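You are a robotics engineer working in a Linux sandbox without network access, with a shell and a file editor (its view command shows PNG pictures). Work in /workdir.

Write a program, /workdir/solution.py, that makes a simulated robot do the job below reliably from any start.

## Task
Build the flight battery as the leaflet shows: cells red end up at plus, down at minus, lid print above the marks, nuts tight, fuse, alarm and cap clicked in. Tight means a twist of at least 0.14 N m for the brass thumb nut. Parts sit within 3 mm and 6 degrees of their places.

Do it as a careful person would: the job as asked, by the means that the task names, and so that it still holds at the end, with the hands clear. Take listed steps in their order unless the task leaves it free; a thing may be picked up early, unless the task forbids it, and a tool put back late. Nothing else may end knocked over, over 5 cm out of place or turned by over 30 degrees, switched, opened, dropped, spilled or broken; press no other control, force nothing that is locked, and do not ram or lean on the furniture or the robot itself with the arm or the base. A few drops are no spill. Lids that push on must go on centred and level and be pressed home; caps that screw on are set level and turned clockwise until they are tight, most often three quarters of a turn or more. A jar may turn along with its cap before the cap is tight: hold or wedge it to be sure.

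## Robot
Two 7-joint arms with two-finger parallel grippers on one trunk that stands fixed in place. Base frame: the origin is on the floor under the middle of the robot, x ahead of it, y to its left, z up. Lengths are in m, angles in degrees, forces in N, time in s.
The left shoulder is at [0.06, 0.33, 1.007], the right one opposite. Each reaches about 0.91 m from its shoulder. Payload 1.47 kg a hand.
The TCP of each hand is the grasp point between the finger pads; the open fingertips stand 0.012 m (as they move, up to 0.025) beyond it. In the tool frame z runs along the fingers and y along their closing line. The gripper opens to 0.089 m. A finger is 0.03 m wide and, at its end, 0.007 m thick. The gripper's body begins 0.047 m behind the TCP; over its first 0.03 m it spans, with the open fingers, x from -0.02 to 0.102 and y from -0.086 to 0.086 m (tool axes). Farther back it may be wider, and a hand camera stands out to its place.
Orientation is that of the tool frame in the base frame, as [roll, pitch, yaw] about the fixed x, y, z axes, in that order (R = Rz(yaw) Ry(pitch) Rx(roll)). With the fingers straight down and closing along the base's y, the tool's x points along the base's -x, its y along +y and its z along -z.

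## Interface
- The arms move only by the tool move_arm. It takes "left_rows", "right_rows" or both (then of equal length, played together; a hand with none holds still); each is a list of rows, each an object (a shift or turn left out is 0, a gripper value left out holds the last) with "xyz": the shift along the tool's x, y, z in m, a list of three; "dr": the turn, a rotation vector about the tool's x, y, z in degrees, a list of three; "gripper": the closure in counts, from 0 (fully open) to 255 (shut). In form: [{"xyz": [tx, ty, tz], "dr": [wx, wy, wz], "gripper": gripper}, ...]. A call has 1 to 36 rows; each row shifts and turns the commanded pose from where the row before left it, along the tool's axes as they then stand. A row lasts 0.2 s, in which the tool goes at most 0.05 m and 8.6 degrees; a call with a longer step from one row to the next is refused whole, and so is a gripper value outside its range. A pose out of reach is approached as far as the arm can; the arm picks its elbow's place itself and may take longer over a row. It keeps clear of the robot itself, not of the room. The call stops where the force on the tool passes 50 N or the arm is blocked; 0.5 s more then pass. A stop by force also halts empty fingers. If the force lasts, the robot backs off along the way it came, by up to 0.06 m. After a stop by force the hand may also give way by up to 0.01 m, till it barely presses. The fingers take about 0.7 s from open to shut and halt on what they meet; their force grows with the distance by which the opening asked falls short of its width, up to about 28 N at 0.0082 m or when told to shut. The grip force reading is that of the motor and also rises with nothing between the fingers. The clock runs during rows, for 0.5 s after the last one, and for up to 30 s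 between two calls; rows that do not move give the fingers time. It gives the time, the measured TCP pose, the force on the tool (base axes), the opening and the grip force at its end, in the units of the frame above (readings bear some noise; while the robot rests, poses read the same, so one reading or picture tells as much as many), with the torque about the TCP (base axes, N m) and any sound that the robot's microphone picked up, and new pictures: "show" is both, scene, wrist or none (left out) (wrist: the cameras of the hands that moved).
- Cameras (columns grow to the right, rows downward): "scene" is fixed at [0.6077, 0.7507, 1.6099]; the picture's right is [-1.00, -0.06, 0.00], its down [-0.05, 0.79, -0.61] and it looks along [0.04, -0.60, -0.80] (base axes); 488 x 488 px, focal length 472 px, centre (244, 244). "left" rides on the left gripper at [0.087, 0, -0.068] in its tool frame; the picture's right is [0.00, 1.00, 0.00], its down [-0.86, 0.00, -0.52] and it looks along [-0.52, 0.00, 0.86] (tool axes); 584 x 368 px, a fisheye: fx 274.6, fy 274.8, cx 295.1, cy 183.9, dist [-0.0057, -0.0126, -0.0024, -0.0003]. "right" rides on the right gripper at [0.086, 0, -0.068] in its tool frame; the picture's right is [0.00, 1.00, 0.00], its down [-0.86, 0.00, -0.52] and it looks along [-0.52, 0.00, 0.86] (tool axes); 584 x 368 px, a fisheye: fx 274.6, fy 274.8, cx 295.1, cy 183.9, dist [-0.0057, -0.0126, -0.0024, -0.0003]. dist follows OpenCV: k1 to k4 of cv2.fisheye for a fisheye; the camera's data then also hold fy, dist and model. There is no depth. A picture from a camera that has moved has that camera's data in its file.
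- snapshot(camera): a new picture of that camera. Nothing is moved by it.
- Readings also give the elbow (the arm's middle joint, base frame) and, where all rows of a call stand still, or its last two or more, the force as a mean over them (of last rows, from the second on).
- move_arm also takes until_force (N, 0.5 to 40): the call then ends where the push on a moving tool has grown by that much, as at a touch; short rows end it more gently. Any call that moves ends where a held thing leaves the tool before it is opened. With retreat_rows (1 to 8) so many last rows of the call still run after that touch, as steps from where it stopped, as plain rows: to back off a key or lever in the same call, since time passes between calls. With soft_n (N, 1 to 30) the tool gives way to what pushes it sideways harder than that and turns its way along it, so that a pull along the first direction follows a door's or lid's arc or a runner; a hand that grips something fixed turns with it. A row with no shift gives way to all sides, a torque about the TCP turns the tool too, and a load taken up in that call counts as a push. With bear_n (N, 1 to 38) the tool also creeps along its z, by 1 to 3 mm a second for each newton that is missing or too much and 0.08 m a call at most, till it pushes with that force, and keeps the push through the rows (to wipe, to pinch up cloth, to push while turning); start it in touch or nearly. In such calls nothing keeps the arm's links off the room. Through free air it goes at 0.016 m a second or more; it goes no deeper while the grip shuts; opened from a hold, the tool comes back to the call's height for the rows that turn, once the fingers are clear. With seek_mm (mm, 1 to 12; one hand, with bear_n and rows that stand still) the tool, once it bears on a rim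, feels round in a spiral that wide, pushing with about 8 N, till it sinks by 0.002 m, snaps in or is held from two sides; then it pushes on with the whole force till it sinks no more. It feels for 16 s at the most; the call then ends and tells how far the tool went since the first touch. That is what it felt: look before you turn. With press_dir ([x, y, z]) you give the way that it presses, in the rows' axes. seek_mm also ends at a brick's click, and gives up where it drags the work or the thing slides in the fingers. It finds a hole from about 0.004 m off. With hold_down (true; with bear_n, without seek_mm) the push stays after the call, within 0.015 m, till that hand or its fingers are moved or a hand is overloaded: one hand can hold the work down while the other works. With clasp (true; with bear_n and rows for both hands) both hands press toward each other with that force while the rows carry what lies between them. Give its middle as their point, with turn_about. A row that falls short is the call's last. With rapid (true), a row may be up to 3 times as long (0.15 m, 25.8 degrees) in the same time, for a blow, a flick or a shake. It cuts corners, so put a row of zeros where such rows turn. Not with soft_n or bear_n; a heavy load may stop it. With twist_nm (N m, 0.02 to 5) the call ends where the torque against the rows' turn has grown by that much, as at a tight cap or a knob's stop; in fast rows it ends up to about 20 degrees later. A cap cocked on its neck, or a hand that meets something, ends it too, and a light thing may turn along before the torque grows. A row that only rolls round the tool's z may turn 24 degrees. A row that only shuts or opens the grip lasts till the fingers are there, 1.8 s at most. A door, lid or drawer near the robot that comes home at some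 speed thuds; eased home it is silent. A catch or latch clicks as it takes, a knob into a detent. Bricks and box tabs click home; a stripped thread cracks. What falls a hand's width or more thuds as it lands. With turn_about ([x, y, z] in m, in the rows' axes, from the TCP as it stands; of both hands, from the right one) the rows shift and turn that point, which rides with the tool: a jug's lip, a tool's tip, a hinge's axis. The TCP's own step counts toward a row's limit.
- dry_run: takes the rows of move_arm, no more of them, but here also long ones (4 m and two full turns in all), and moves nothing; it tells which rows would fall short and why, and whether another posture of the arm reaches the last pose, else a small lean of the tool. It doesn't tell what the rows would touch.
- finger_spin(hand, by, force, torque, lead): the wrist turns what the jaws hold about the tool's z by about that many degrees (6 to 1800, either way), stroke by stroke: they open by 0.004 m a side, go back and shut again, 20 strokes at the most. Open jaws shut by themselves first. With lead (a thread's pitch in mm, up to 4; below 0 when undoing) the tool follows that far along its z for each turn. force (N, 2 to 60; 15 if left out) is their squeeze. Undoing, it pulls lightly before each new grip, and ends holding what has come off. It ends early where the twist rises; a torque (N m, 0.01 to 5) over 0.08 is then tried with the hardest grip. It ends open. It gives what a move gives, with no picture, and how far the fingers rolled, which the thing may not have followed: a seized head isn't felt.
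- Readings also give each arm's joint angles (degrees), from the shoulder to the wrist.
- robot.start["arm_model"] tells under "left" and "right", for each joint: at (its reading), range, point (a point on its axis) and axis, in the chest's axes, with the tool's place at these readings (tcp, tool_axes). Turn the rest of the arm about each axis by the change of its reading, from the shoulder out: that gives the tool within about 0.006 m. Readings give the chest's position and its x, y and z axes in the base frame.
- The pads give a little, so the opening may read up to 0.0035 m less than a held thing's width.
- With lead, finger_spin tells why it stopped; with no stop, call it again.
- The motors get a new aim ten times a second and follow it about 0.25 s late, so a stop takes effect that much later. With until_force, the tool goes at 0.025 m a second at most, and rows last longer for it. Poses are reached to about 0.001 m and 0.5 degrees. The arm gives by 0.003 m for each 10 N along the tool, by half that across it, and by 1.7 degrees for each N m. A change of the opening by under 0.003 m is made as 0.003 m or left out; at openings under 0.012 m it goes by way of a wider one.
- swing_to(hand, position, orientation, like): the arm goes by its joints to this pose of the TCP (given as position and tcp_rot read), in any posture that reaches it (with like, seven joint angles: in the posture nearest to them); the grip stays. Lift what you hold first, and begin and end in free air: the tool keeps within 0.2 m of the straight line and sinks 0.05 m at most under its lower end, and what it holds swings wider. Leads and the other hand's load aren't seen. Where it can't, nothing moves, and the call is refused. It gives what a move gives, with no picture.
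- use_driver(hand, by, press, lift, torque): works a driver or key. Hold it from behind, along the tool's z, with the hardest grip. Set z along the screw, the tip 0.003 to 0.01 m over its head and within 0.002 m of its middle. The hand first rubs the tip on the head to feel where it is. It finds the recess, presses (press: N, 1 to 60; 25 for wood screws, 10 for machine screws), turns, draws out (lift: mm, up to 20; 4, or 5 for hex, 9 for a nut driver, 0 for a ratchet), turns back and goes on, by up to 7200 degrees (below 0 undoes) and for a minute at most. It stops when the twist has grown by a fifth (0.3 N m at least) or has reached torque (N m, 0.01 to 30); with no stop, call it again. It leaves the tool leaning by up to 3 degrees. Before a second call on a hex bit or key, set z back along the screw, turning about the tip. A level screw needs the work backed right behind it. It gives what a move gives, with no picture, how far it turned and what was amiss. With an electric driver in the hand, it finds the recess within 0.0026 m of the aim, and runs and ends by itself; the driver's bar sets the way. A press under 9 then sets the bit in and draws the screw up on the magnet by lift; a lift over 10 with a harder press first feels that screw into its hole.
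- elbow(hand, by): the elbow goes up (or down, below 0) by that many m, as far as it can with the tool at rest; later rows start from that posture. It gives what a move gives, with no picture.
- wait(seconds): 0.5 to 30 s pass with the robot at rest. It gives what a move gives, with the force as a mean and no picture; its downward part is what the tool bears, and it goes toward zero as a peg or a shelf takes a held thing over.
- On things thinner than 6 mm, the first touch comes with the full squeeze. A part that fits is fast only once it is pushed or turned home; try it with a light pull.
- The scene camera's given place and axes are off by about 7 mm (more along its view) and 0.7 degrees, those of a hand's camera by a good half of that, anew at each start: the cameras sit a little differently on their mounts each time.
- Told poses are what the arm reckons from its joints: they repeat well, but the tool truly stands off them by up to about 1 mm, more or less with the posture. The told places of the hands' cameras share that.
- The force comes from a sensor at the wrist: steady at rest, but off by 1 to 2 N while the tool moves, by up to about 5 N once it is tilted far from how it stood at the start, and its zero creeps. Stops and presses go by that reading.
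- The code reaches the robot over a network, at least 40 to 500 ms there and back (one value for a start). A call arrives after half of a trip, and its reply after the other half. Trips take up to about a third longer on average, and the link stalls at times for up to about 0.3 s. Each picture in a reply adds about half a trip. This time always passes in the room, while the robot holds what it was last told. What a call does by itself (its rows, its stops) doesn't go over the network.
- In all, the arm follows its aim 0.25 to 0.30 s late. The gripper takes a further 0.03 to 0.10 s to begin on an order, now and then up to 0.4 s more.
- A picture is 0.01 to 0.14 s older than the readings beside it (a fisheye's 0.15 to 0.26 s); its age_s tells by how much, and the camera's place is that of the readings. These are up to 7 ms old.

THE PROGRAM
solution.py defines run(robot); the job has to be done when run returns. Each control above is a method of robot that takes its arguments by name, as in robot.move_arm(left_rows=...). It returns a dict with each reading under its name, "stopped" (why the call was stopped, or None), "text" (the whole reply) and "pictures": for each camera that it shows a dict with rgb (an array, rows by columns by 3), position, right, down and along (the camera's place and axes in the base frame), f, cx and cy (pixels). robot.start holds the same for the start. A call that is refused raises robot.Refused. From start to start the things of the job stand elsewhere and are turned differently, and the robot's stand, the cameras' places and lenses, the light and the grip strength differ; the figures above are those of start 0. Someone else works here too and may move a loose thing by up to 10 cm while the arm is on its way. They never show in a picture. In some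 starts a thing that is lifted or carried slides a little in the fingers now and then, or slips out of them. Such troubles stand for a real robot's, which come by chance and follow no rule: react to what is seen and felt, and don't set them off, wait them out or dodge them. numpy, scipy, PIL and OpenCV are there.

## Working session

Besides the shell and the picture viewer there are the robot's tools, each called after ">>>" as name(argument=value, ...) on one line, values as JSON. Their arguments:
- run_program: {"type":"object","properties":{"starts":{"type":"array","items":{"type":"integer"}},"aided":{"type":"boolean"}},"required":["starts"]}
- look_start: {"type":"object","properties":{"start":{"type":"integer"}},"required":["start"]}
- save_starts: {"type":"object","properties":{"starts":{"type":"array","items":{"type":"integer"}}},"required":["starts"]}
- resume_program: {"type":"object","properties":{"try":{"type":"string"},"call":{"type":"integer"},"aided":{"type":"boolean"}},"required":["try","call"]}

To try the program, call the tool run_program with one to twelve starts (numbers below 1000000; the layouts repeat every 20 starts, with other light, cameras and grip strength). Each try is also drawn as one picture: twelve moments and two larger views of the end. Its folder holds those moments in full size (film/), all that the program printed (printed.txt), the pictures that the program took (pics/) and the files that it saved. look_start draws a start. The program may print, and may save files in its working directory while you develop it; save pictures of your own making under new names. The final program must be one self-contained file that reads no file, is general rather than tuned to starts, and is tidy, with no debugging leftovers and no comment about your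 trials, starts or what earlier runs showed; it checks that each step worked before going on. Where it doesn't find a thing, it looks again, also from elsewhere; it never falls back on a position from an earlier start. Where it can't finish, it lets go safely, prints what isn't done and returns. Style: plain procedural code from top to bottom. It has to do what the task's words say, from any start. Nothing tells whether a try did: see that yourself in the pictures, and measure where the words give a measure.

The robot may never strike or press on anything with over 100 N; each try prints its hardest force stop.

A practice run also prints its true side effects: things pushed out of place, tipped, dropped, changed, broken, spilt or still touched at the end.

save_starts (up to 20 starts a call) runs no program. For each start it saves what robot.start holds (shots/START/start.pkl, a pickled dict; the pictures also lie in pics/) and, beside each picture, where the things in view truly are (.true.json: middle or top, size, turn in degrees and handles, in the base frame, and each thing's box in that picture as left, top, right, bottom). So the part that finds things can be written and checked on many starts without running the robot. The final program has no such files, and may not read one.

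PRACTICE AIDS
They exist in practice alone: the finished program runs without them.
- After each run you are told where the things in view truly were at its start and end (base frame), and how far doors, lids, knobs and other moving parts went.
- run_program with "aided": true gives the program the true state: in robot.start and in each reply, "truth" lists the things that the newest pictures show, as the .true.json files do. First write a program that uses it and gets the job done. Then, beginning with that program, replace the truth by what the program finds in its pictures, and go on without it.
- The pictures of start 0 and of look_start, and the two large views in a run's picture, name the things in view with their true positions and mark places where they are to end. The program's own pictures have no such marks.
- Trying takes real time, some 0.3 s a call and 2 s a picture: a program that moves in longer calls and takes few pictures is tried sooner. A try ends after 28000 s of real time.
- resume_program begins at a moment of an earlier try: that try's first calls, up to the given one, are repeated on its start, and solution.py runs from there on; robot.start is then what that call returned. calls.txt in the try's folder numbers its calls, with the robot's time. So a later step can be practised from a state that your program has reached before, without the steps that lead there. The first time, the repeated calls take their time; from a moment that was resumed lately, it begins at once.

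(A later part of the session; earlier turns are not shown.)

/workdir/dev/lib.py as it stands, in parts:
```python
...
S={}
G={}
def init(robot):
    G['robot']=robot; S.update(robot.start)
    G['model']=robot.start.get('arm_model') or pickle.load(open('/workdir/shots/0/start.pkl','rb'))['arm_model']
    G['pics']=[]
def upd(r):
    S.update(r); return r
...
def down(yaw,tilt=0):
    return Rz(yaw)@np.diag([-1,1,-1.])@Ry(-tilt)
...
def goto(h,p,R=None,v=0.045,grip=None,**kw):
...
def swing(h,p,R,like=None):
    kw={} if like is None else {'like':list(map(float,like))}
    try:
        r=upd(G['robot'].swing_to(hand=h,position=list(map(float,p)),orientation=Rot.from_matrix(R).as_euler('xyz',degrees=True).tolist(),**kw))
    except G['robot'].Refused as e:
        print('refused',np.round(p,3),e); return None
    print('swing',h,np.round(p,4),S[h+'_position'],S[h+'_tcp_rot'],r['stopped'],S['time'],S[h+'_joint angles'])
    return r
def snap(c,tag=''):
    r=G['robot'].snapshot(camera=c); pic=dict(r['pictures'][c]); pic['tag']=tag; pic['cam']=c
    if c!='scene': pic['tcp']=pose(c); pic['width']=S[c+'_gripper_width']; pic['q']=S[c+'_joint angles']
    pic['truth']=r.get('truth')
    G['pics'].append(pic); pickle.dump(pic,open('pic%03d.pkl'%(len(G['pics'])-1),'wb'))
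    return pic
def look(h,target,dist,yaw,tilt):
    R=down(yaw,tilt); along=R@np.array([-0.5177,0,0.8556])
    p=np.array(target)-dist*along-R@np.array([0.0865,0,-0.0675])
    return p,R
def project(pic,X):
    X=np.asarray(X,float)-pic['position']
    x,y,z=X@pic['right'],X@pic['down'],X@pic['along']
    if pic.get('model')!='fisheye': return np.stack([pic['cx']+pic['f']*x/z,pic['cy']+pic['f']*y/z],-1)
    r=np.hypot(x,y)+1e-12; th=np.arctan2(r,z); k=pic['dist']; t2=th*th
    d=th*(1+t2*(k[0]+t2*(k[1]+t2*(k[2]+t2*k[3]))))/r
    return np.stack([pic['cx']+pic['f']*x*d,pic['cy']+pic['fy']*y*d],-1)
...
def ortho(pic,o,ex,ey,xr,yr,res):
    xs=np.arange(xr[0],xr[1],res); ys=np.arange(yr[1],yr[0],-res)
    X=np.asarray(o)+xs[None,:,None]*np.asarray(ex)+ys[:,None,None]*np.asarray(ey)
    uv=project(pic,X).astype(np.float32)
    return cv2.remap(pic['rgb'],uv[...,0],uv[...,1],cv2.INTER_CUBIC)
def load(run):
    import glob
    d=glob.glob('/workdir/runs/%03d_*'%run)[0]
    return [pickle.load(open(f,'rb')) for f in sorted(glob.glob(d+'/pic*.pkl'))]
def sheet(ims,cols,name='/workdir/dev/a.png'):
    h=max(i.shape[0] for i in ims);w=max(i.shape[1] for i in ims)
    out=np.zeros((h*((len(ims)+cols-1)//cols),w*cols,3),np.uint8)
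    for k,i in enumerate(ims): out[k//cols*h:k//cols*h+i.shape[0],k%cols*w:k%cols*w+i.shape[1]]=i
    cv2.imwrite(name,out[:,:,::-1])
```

View /workdir/dev/a.png

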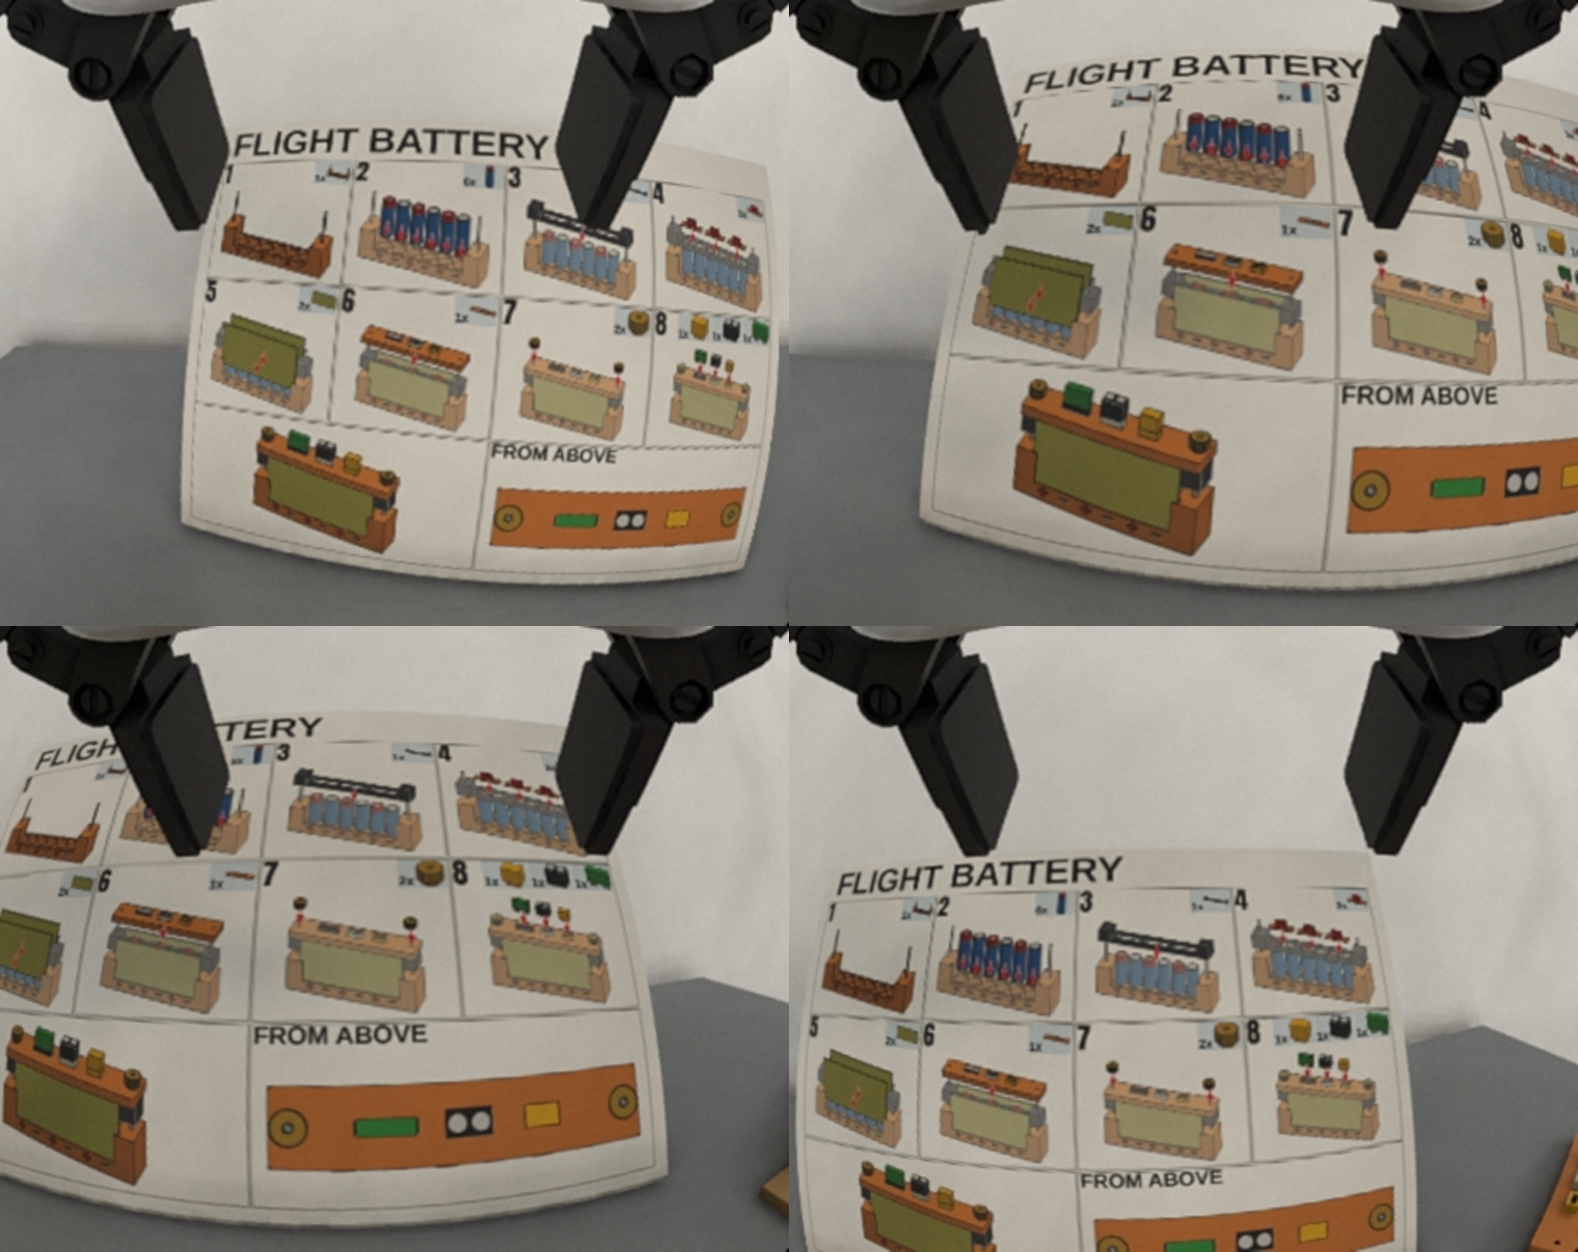

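View /workdir/dev/b.png

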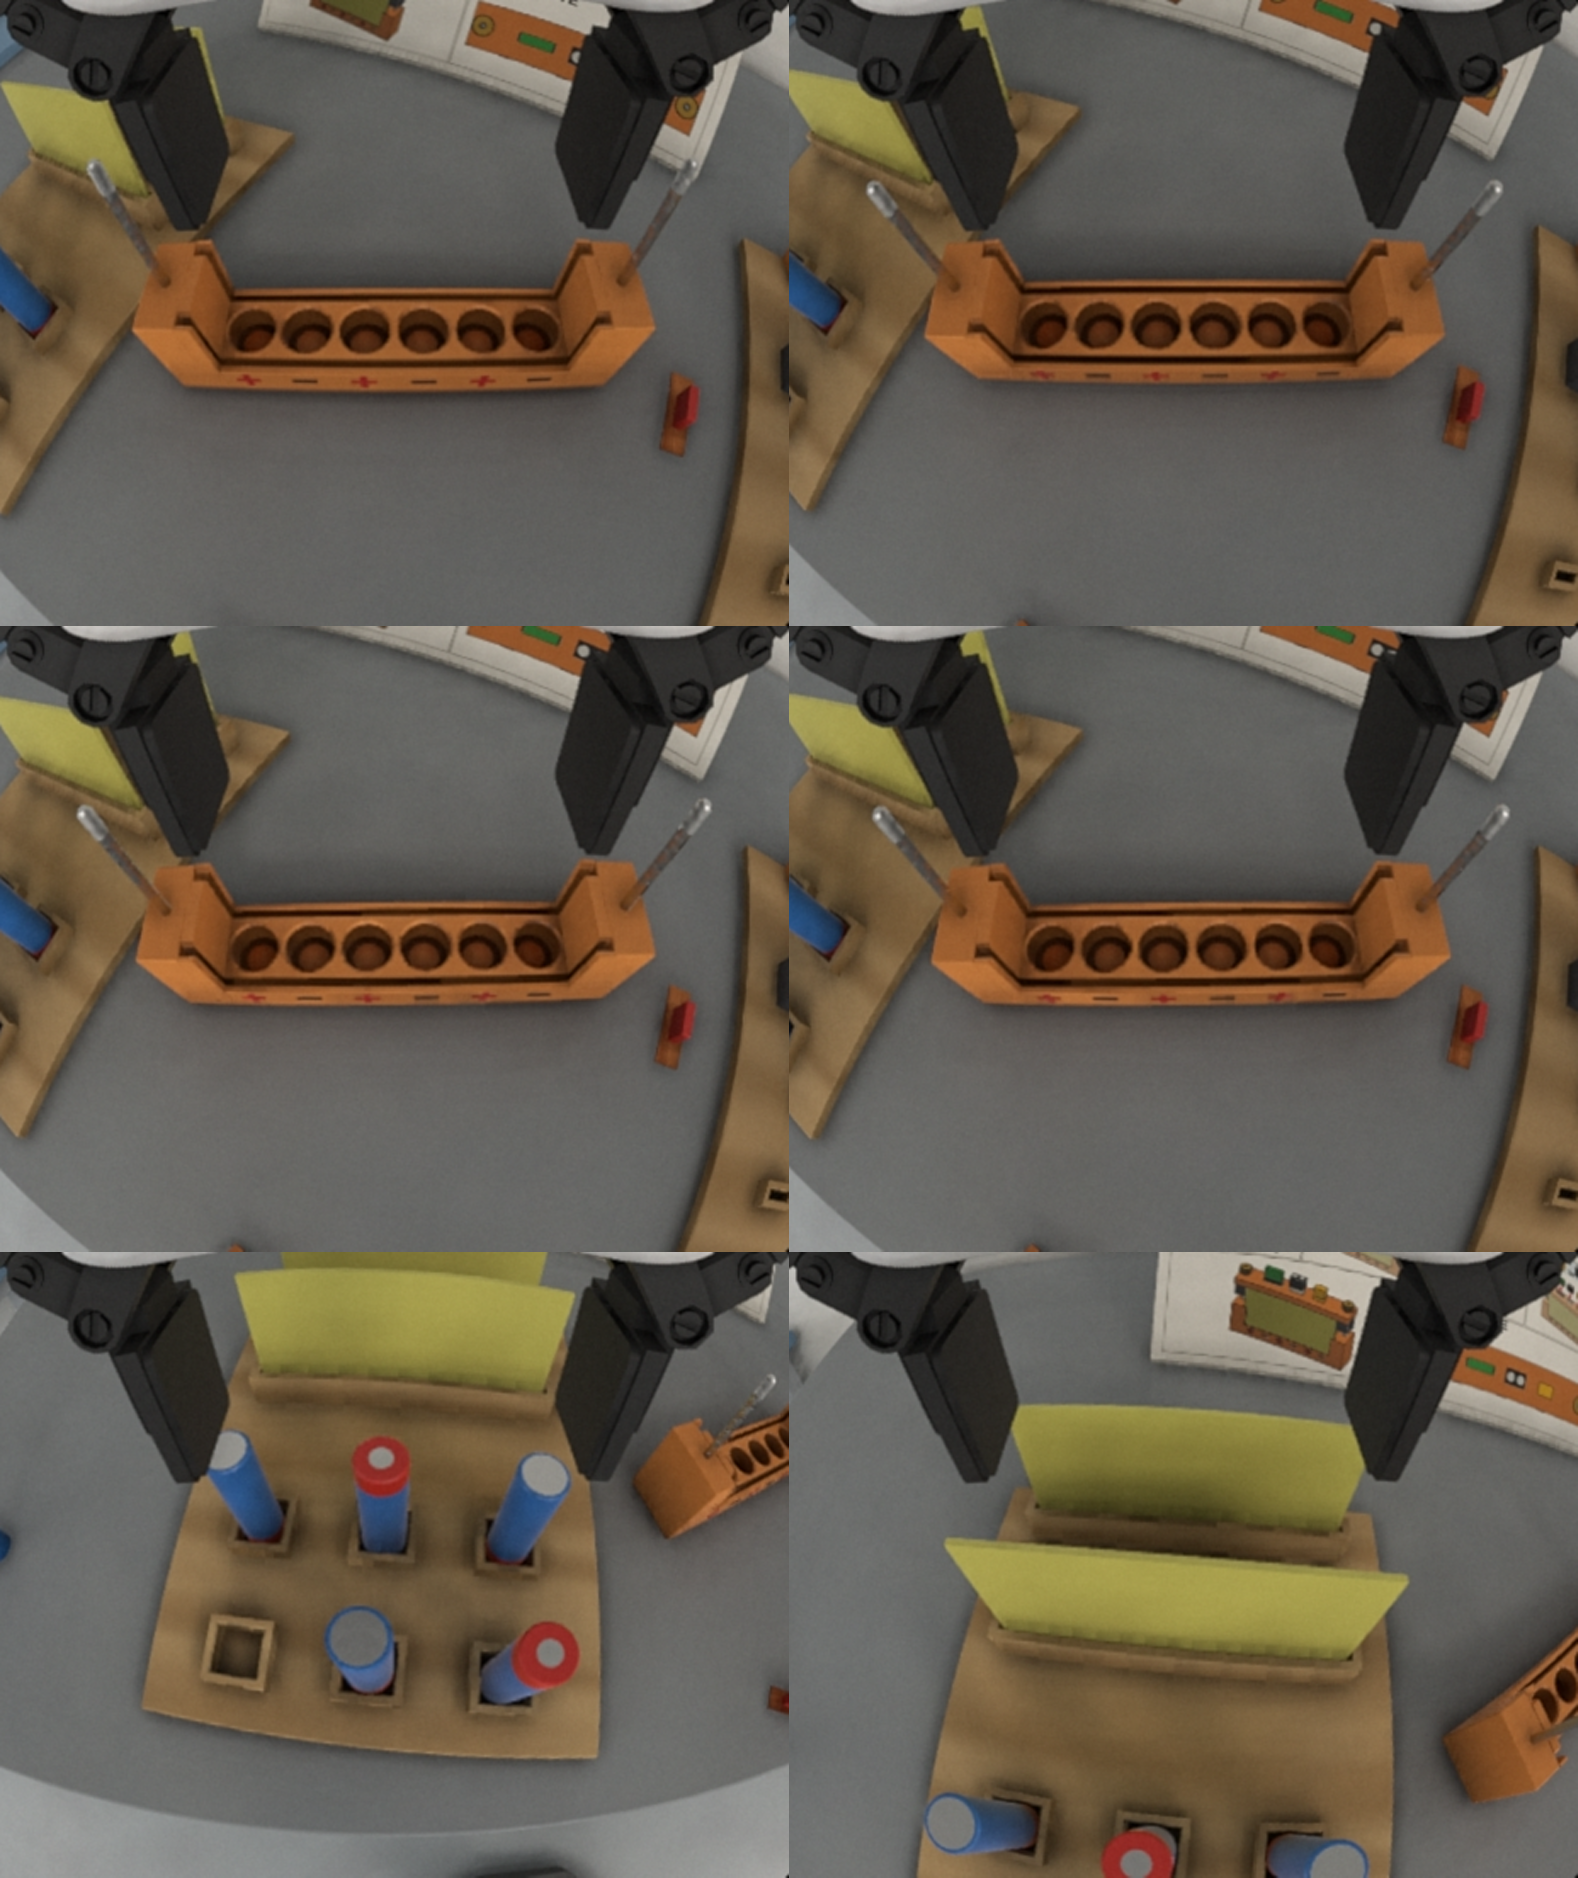

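View /workdir/dev/c.png

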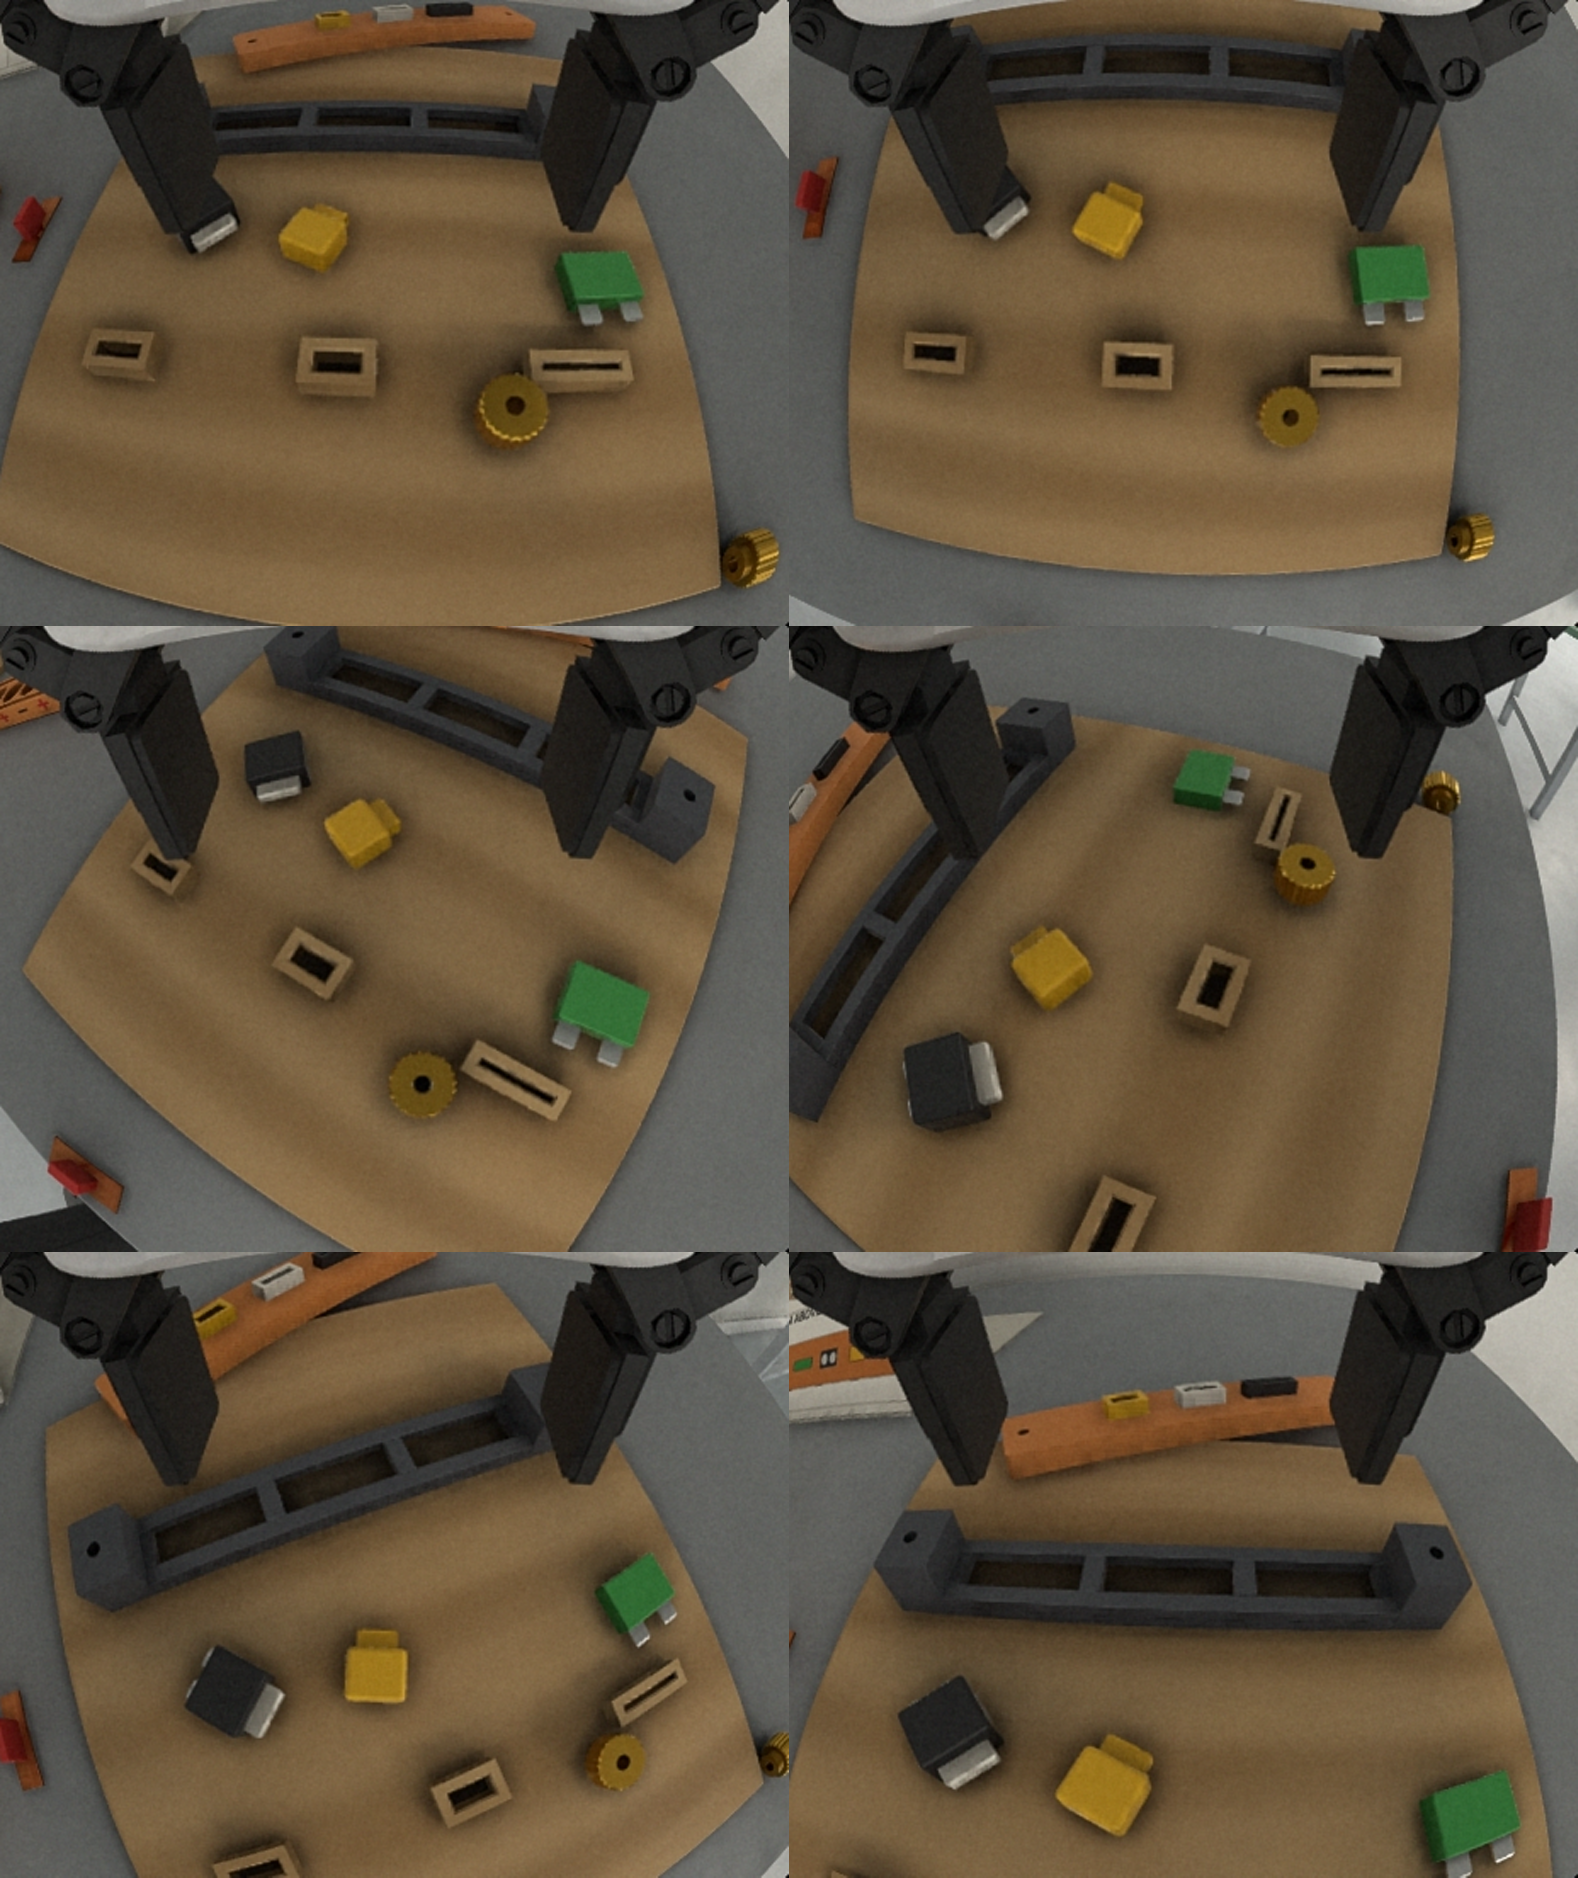

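```bash
cd /workdir/dev; python3 -c "
from lib import *
P=load(4)
def crop(p,X,w=110,h=70,s=3):
    u,v=project(p,np.array(X)).astype(int); im=np.pad(p['rgb'],((200,200),(200,200),(0,0)))[v+200-h:v+200+h,u+200-w:u+200+w]
    return cv2.resize(im[::-1,::-1],None,fx=s,fy=s,interpolation=cv2.INTER_CUBIC)
sheet([crop(P[16],[0.854,-0.308,0.76],200,70,1.8),crop(P[17],[0.854,-0.308,0.76],200,70,1.8),crop(P[18],[0.495,-0.24,0.748],80,28,4.5),crop(P[19],[0.546,-0.423,0.75],80,28,4.5)],2)
ims=[]
for s in range(20):
    st=pickle.load(open(f'/workdir/shots/{s}/start.pkl','rb'))
    im=ortho(st['pictures']['scene'],[0,0,0.75],[0,-1,0],[1,0,0],(-0.1,0.58),(0.46,0.95),0.0017).copy()
    cv2.putText(im,str(s),(5,25),0,0.8,(255,0,0),2); ims.append(im)
sheet(ims,4,'b.png')
"
```

```text
(no output)
```

View /workdir/dev/a.png

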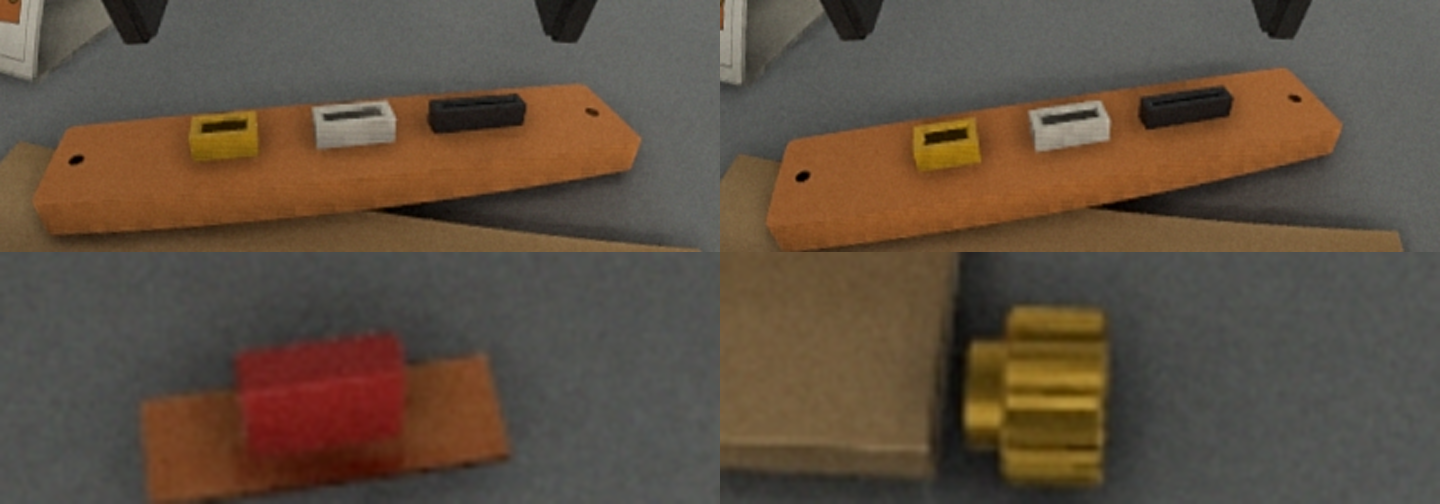

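View /workdir/dev/b.png

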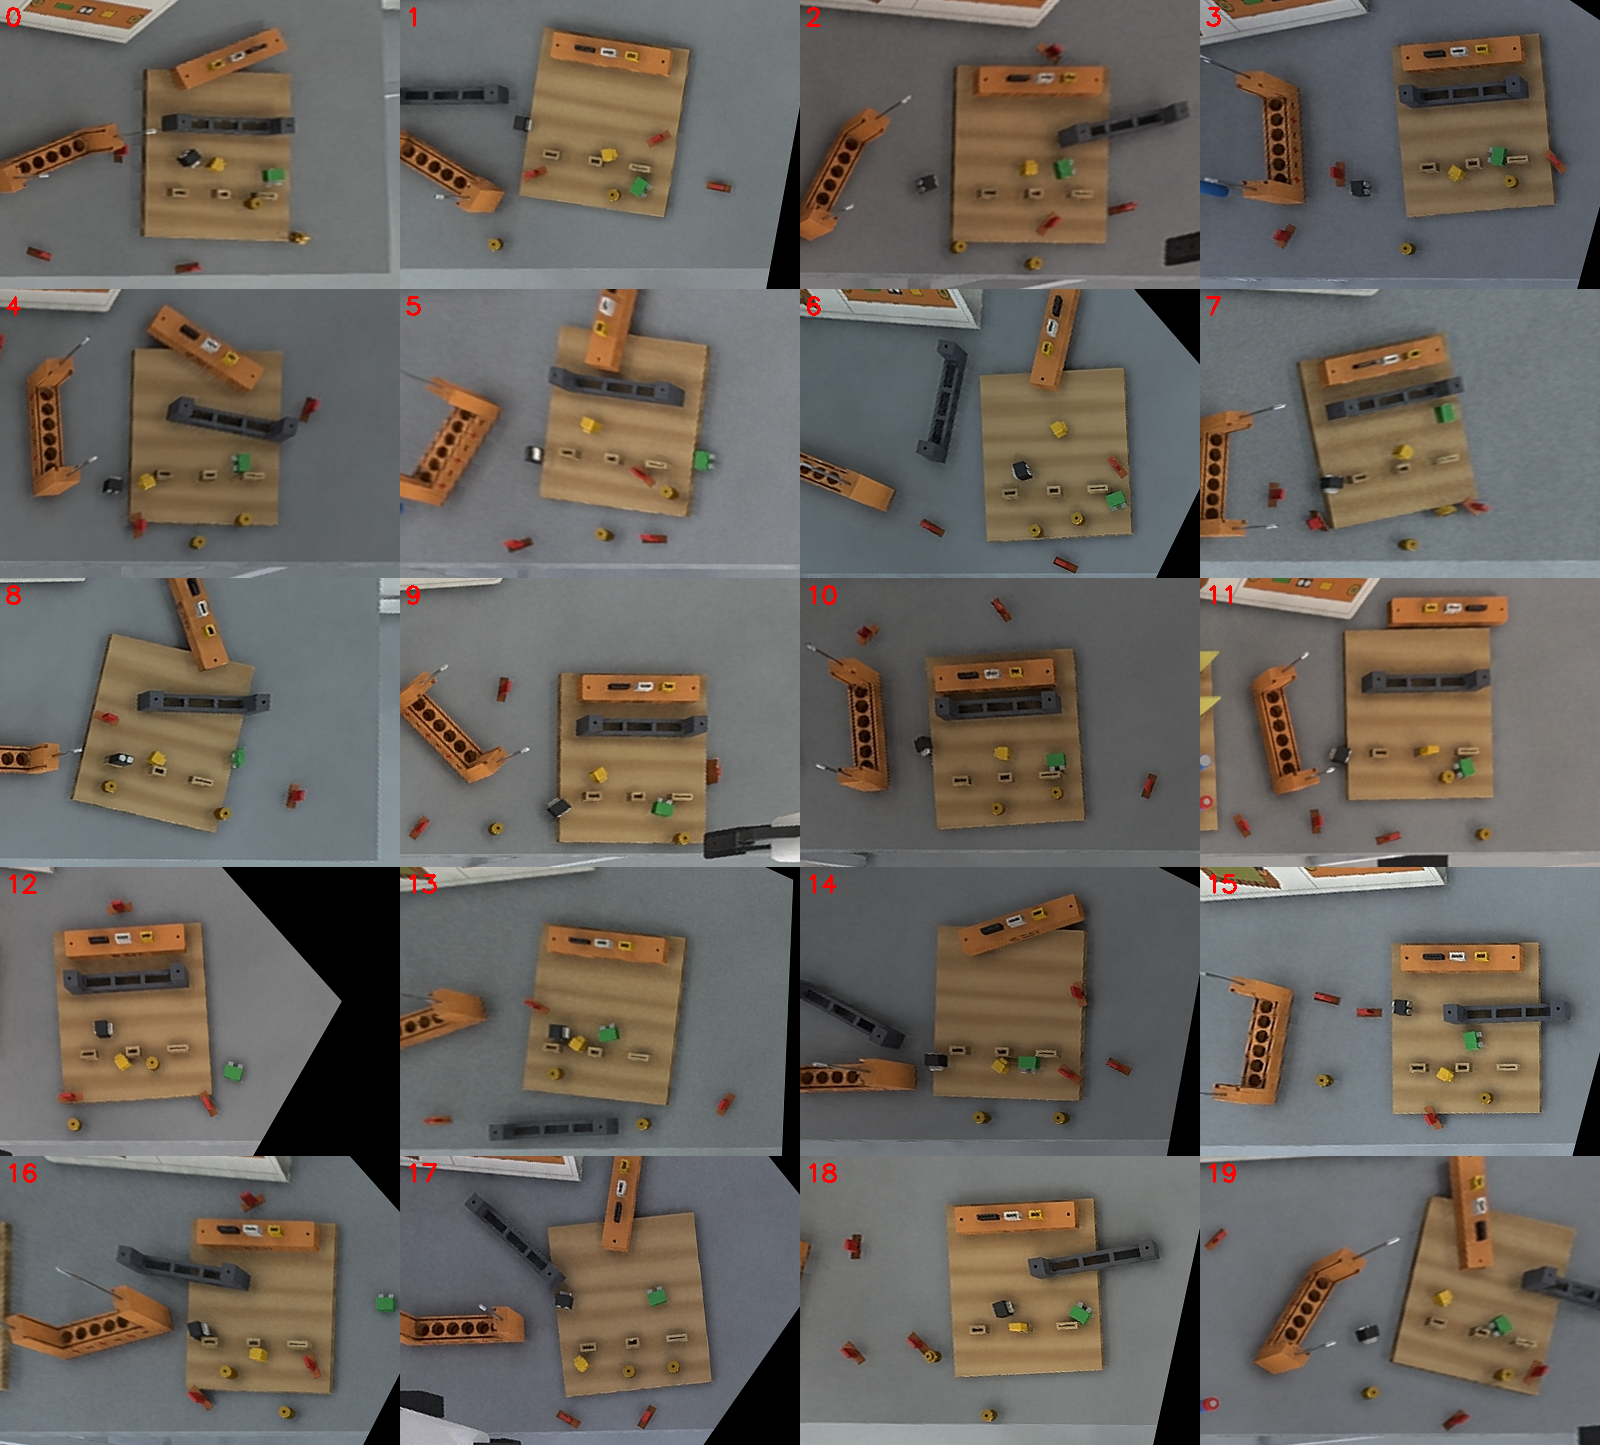

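```bash
cd /workdir; ls -la --time-style=full-iso runs/004_start0/solution.py runs/004_start0/pic000.pkl runs/004_start0/pic019.pkl runs/004_start0/printed.txt | cut -c30-
cat > solution.py <<'E'
import sys; sys.path.insert(0,'/workdir/dev')
from lib import *
def grip(h,c): upd(G['robot'].move_arm(**{h+'_rows':[{'gripper':c}]})); print(c,S[h+'_gripper_width'],S[h+'_grip_force'],S['time'])
def run(robot):
    init(robot); t=time.time()
    T=np.array([0.55,0.08,1.05])
    goto('left',T,down(0))
    def see(tg,d,yaw,tilt):
        swing('right',*look('right',tg,d,yaw,tilt)); snap('right')
    see(T+[0,0,0.03],0.2,90,59)
    for c in (64,128,192,220,255):
        grip('left',c); snap('left')
    snap('right')
    grip('left',190)
    goto('left',T,down(90)); snap('right')
    grip('left',0); snap('right')
    goto('left',T,down(-90)); snap('right')
    grip('left',190); snap('right')
    goto('left',T+[0,0.06,-0.08],down(-90)); snap('right')
    goto('left',T+[0,0.06,-0.08],down(0)); snap('right')
    print('real',time.time()-t)
E
```

```text
69 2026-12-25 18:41:32.699333619 +0000 runs/004_start0/pic000.pkl
70 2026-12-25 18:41:56.822302751 +0000 runs/004_start0/pic019.pkl
26 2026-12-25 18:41:56.232323850 +0000 runs/004_start0/printed.txt
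28 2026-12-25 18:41:29.587511014 +0000 runs/004_start0/solution.py
```

>>> run_program(starts=[0,20,40])

```text
start 0: the program ran to its end; ended at 32 s after 27 calls; force stops 0; side effects: none; picture: runs/005_start0/film.png
truly, at the start (base frame, m): pack base middle [0.683, 0.018, 0.8], turned -68.0 degrees; blue cell middle [0.625, 0.528, 0.775], turned 42.0 degrees; blue cell middle [0.558, 0.271, 0.783], turned -96.0 degrees; blue cell middle [0.623, 0.264, 0.783], turned -96.0 degrees; blue cell middle [0.629, 0.324, 0.783], turned -96.0 degrees; blue cell middle [0.552, 0.211, 0.783], turned -96.0 degrees; blue cell middle [0.617, 0.205, 0.783], turned -96.0 degrees; side panel middle [0.713, 0.255, 0.793], turned -96.0 degrees; side panel middle [0.783, 0.249, 0.793], turned -96.0 degrees; cell grid middle [0.74, -0.294, 0.76], turned -92.0 degrees; copper link middle [0.699, -0.125, 0.748], turned -2.0 degrees; copper link middle [0.52, 0.017, 0.748], turned 70.0 degrees; copper link middle [0.495, -0.24, 0.748], turned 99.0 degrees; pack lid middle [0.854, -0.308, 0.756], turned 111.0 degrees; brass thumb nut middle [0.605, -0.338, 0.755], turned -132.0 degrees; brass thumb nut middle [0.546, -0.423, 0.75], turned -2.0 degrees
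truly, at the end (base frame, m): pack base middle [0.683, 0.018, 0.8], turned -68.0 degrees; blue cell middle [0.625, 0.528, 0.775], turned 42.0 degrees; blue cell middle [0.558, 0.271, 0.783], turned -96.0 degrees; blue cell middle [0.623, 0.264, 0.783], turned -96.0 degrees; blue cell middle [0.629, 0.324, 0.783], turned -96.0 degrees; blue cell middle [0.552, 0.211, 0.783], turned -96.0 degrees; blue cell middle [0.617, 0.205, 0.783], turned -96.0 degrees; side panel middle [0.713, 0.255, 0.793], turned -96.0 degrees; side panel middle [0.783, 0.249, 0.793], turned -96.0 degrees; cell grid middle [0.74, -0.294, 0.76], turned -92.0 degrees; copper link middle [0.699, -0.125, 0.748], turned -2.0 degrees; copper link middle [0.52, 0.017, 0.748], turned 70.0 degrees; copper link middle [0.495, -0.24, 0.748], turned 99.0 degrees; pack lid middle [0.854, -0.308, 0.756], turned 111.0 degrees; brass thumb nut middle [0.605, -0.338, 0.755], turned -132.0 degrees; brass thumb nut middle [0.546, -0.423, 0.75], turned -2.0 degrees
left [0.55 0.08 1.05] [0.5497, 0.08, 1.0497] [179.9, -0.1, 179.9] F [0.2, -0.1, -0.2] w 0.0888 None 1.6 []
swing right [ 0.55   -0.0176  1.1188] [0.5501, -0.0175, 1.1184] [180.0, 59.2, -89.8] None 7.3 [122.2, -40.7, -85.6, 107.9, 15.1, 44.6, 107.3]
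64 0.0668 0.1 8.8
128 0.0439 0.1 10.2
192 0.0221 0.1 11.6
220 0.012 0.0 13.0
255 0.0 22.4 14.4
190 0.0228 0.0 16.1
left [0.55 0.08 1.05] [0.5414, 0.0723, 1.0542] [-177.2, -1.1, -94.9] F [-24.3, 1.6, 5.1] w 0.0228 None 19.2 []
0 0.0888 0.0 21.0
left [0.55 0.08 1.05] [0.5568, 0.089, 1.0464] [-177.7, -1.9, 119.7] F [-0.3, -0.3, -0.1] w 0.0888 None 26.3 ['left hand out of reach, approached as far as the arm can: row 20 (row 20: joint 7 at its end (1 is at the shoulder); short by 0.0 m and 7.0 degrees)']
190 0.0223 0.0 28.1
left [0.55 0.14 0.97] [0.5563, 0.0879, 1.0462] [-177.7, -2.0, 119.6] F [-0.1, -0.1, 0.1] w 0.0223 None 29.2 ['left hand out of reach, approached as far as the arm can: row 1 (row 1: joint 7 at its end (1 is at the shoulder); short by 0.023 m and 7.0 degrees)']
left [0.55 0.14 0.97] [0.5502, 0.139, 0.9694] [-179.8, -0.1, 179.8] F [0.1, -0.3, -0.1] w 0.0223 None 31.9 []
real 17.127329349517822

start 20: the program ran to its end; ended at 27 s after 27 calls; force stops 0; side effects: none; picture: runs/005_start20/film.png
truly, at the start (base frame, m): pack base middle [0.683, 0.018, 0.8], turned -68.0 degrees; blue cell middle [0.625, 0.528, 0.775], turned 42.0 degrees; blue cell middle [0.558, 0.271, 0.783], turned -96.0 degrees; blue cell middle [0.623, 0.264, 0.783], turned -96.0 degrees; blue cell middle [0.629, 0.324, 0.783], turned -96.0 degrees; blue cell middle [0.552, 0.211, 0.783], turned -96.0 degrees; blue cell middle [0.617, 0.205, 0.783], turned -96.0 degrees; side panel middle [0.713, 0.255, 0.793], turned -96.0 degrees; side panel middle [0.783, 0.249, 0.793], turned -96.0 degrees; cell grid middle [0.74, -0.294, 0.76], turned -92.0 degrees; copper link middle [0.699, -0.125, 0.748], turned -2.0 degrees; copper link middle [0.52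, 0.017, 0.748], turned 70.0 degrees; copper link middle [0.495, -0.24, 0.748], turned 99.0 degrees; pack lid middle [0.854, -0.308, 0.756], turned 111.0 degrees; brass thumb nut middle [0.605, -0.338, 0.755], turned -132.0 degrees; brass thumb nut middle [0.546, -0.423, 0.75], turned -2.0 degrees
truly, at the end (base frame, m): pack base middle [0.683, 0.018, 0.8], turned -68.0 degrees; blue cell middle [0.625, 0.528, 0.775], turned 42.0 degrees; blue cell middle [0.558, 0.271, 0.783], turned -96.0 degrees; blue cell middle [0.623, 0.264, 0.783], turned -96.0 degrees; blue cell middle [0.629, 0.324, 0.783], turned -96.0 degrees; blue cell middle [0.552, 0.211, 0.783], turned -96.0 degrees; blue cell middle [0.617, 0.205, 0.783], turned -96.0 degrees; side panel middle [0.713, 0.255, 0.793], turned -96.0 degrees; side panel middle [0.783, 0.249, 0.793], turned -96.0 degrees; cell grid middle [0.74, -0.294, 0.76], turned -92.0 degrees; copper link middle [0.699, -0.125, 0.748], turned -2.0 degrees; copper link middle [0.52, 0.017, 0.748], turned 70.0 degrees; copper link middle [0.495, -0.24, 0.748], turned 99.0 degrees; pack lid middle [0.854, -0.308, 0.756], turned 111.0 degrees; brass thumb nut middle [0.605, -0.338, 0.755], turned -132.0 degrees; brass thumb nut middle [0.546, -0.423, 0.75], turned -2.0 degrees
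left [0.55 0.08 1.05] [0.5501, 0.0801, 1.0511] [179.9, 0.1, 180.0] F [0.2, -0.2, 0.1] w 0.0888 None 2.0 []
swing right [ 0.55   -0.0176  1.1188] [0.5499, -0.0163, 1.1193] [-179.8, 59.0, -89.8] None 4.1 [1.7, 5.4, 13.8, 103.6, 62.1, 67.2, 80.9]
64 0.0667 0.0 6.1
128 0.044 0.0 7.5
192 0.0219 0.0 8.7
220 0.0119 0.0 9.9
255 0.0 22.7 11.1
190 0.0227 0.1 12.4
left [0.55 0.08 1.05] [0.5411, 0.0721, 1.0536] [-176.9, -1.2, -95.1] F [-24.7, 1.8, 4.2] w 0.0227 None 15.6 []
0 0.0888 0.0 17.2
left [0.55 0.08 1.05] [0.5545, 0.0884, 1.0453] [-177.2, -2.0, 119.2] F [-0.2, -0.5, 0.3] w 0.0888 None 22.3 ['left hand out of reach, approached as far as the arm can: row 20 (row 20: joint 7 at its end (1 is at the shoulder); short by 0.002 m and 8.0 degrees)']
190 0.0224 0.1 23.9
left [0.55 0.14 0.97] [0.5542, 0.0881, 1.045] [-177.2, -2.1, 119.2] F [-0.3, 0.1, 0.0] w 0.0224 None 24.9 ['left hand out of reach, approached as far as the arm can: row 1 (row 1: joint 7 at its end (1 is at the shoulder); short by 0.023 m and 7.0 degrees)']
left [0.55 0.14 0.97] [0.5497, 0.1394, 0.9693] [-180.0, -0.1, -179.7] F [-0.1, -0.4, -0.2] w 0.0224 None 27.3 []
real 15.915147542953491

start 40: the program ran to its end; ended at 35 s after 27 calls; force stops 0; side effects: none; picture: runs/005_start40/film.png
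truly, at the start (base frame, m): pack base middle [0.683, 0.018, 0.8], turned -68.0 degrees; blue cell middle [0.625, 0.528, 0.775], turned 42.0 degrees; blue cell middle [0.558, 0.271, 0.783], turned -96.0 degrees; blue cell middle [0.623, 0.264, 0.783], turned -96.0 degrees; blue cell middle [0.629, 0.324, 0.783], turned -96.0 degrees; blue cell middle [0.552, 0.211, 0.783], turned -96.0 degrees; blue cell middle [0.617, 0.205, 0.783], turned -96.0 degrees; side panel middle [0.713, 0.255, 0.793], turned -96.0 degrees; side panel middle [0.783, 0.249, 0.793], turned -96.0 degrees; cell grid middle [0.74, -0.294, 0.76], turned -92.0 degrees; copper link middle [0.699, -0.125, 0.748], turned -2.0 degrees; copper link middle [0.52, 0.017, 0.748], turned 70.0 degrees; copper link middle [0.495, -0.24, 0.748], turned 99.0 degrees; pack lid middle [0.854, -0.308, 0.756], turned 111.0 degrees; brass thumb nut middle [0.605, -0.338, 0.755], turned -132.0 degrees; brass thumb nut middle [0.546, -0.423, 0.75], turned -2.0 degrees
truly, at the end (base frame, m): pack base middle [0.683, 0.018, 0.8], turned -68.0 degrees; blue cell middle [0.625, 0.528, 0.775], turned 42.0 degrees; blue cell middle [0.558, 0.271, 0.783], turned -96.0 degrees; blue cell middle [0.623, 0.264, 0.783], turned -96.0 degrees; blue cell middle [0.629, 0.324, 0.783], turned -96.0 degrees; blue cell middle [0.552, 0.211, 0.783], turned -96.0 degrees; blue cell middle [0.617, 0.205, 0.783], turned -96.0 degrees; side panel middle [0.713, 0.255, 0.793], turned -96.0 degrees; side panel middle [0.783, 0.249, 0.793], turned -96.0 degrees; cell grid middle [0.74, -0.294, 0.76], turned -92.0 degrees; copper link middle [0.699, -0.125, 0.748], turned -2.0 degrees; copper link middle [0.52, 0.017, 0.748], turned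 70.0 degrees; copper link middle [0.495, -0.24, 0.748], turned 99.0 degrees; pack lid middle [0.854, -0.308, 0.756], turned 111.0 degrees; brass thumb nut middle [0.605, -0.338, 0.755], turned -132.0 degrees; brass thumb nut middle [0.546, -0.423, 0.75], turned -2.0 degrees
left [0.55 0.08 1.05] [0.55, 0.08, 1.0502] [179.9, -0.1, 180.0] F [0.0, 0.2, 0.3] w 0.0888 None 1.8 []
swing right [ 0.55   -0.0176  1.1188] [0.55, -0.0189, 1.119] [179.9, 59.0, -90.0] None 5.0 [1.7, 5.4, 13.4, 103.6, 62.1, 67.6, 80.9]
64 0.0668 0.0 7.0
128 0.0441 0.0 8.8
192 0.0221 0.0 10.6
220 0.012 0.0 12.4
255 0.0 22.5 14.2
190 0.0229 0.1 16.5
left [0.55 0.08 1.05] [0.544, 0.0707, 1.0526] [-176.8, -1.0, -95.7] F [-29.3, 0.2, 7.5] w 0.0229 None 19.8 []
0 0.0888 0.0 22.1
left [0.55 0.08 1.05] [0.5537, 0.0891, 1.048] [-176.9, -2.2, 119.2] F [0.0, -0.1, 0.1] w 0.0888 None 28.2 ['left hand out of reach, approached as far as the arm can: row 20 (row 20: joint 7 at its end (1 is at the shoulder); short by 0.001 m and 8.0 degrees)']
190 0.0225 0.1 30.2
left [0.55 0.14 0.97] [0.5535, 0.0889, 1.0473] [-176.9, -2.2, 119.2] F [-0.1, -0.1, 0.0] w 0.0225 None 31.8 ['left hand out of reach, approached as far as the arm can: row 1 (row 1: joint 7 at its end (1 is at the shoulder); short by 0.023 m and 7.0 degrees)']
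left [0.55 0.14 0.97] [0.5502, 0.1403, 0.9707] [-180.0, 0.2, 179.9] F [0.0, 0.0, 0.1] w 0.0225 None 34.7 []
real 17.38323163986206
```

```bash
cd /workdir; for d in runs/005_*; do stat -c '%y %n' $d/solution.py $d/printed.txt | cut -c12-22,36-; done; cd dev; python3 -c "
from lib import *
import glob
P=[pickle.load(open(f,'rb')) for f in sorted(glob.glob('/workdir/runs/005_start20/pic*.pkl'))]
print([(p['cam'],p['width'],p['f'],p['cx'],p['cy']) for p in P][:3])
up=lambda p,s=1.1: cv2.resize(p['rgb'][::-1,::-1][:,60:524],None,fx=s,fy=s,interpolation=cv2.INTER_CUBIC)
sheet([up(P[i]) for i in (0,6,7,9,10,12,2,3,5)],3)
"
```

```text
18:45:50.08 runs/005_start0/solution.py
18:46:08.00 runs/005_start0/printed.txt
18:45:50.88 runs/005_start20/solution.py
18:46:07.41 runs/005_start20/printed.txt
18:45:50.63 runs/005_start40/solution.py
18:46:08.63 runs/005_start40/printed.txt
[('right', 0.0888, 274.6, 295.1, 183.9), ('left', 0.0667, 274.6, 295.1, 183.9), ('left', 0.044, 274.6, 295.1, 183.9)]
```

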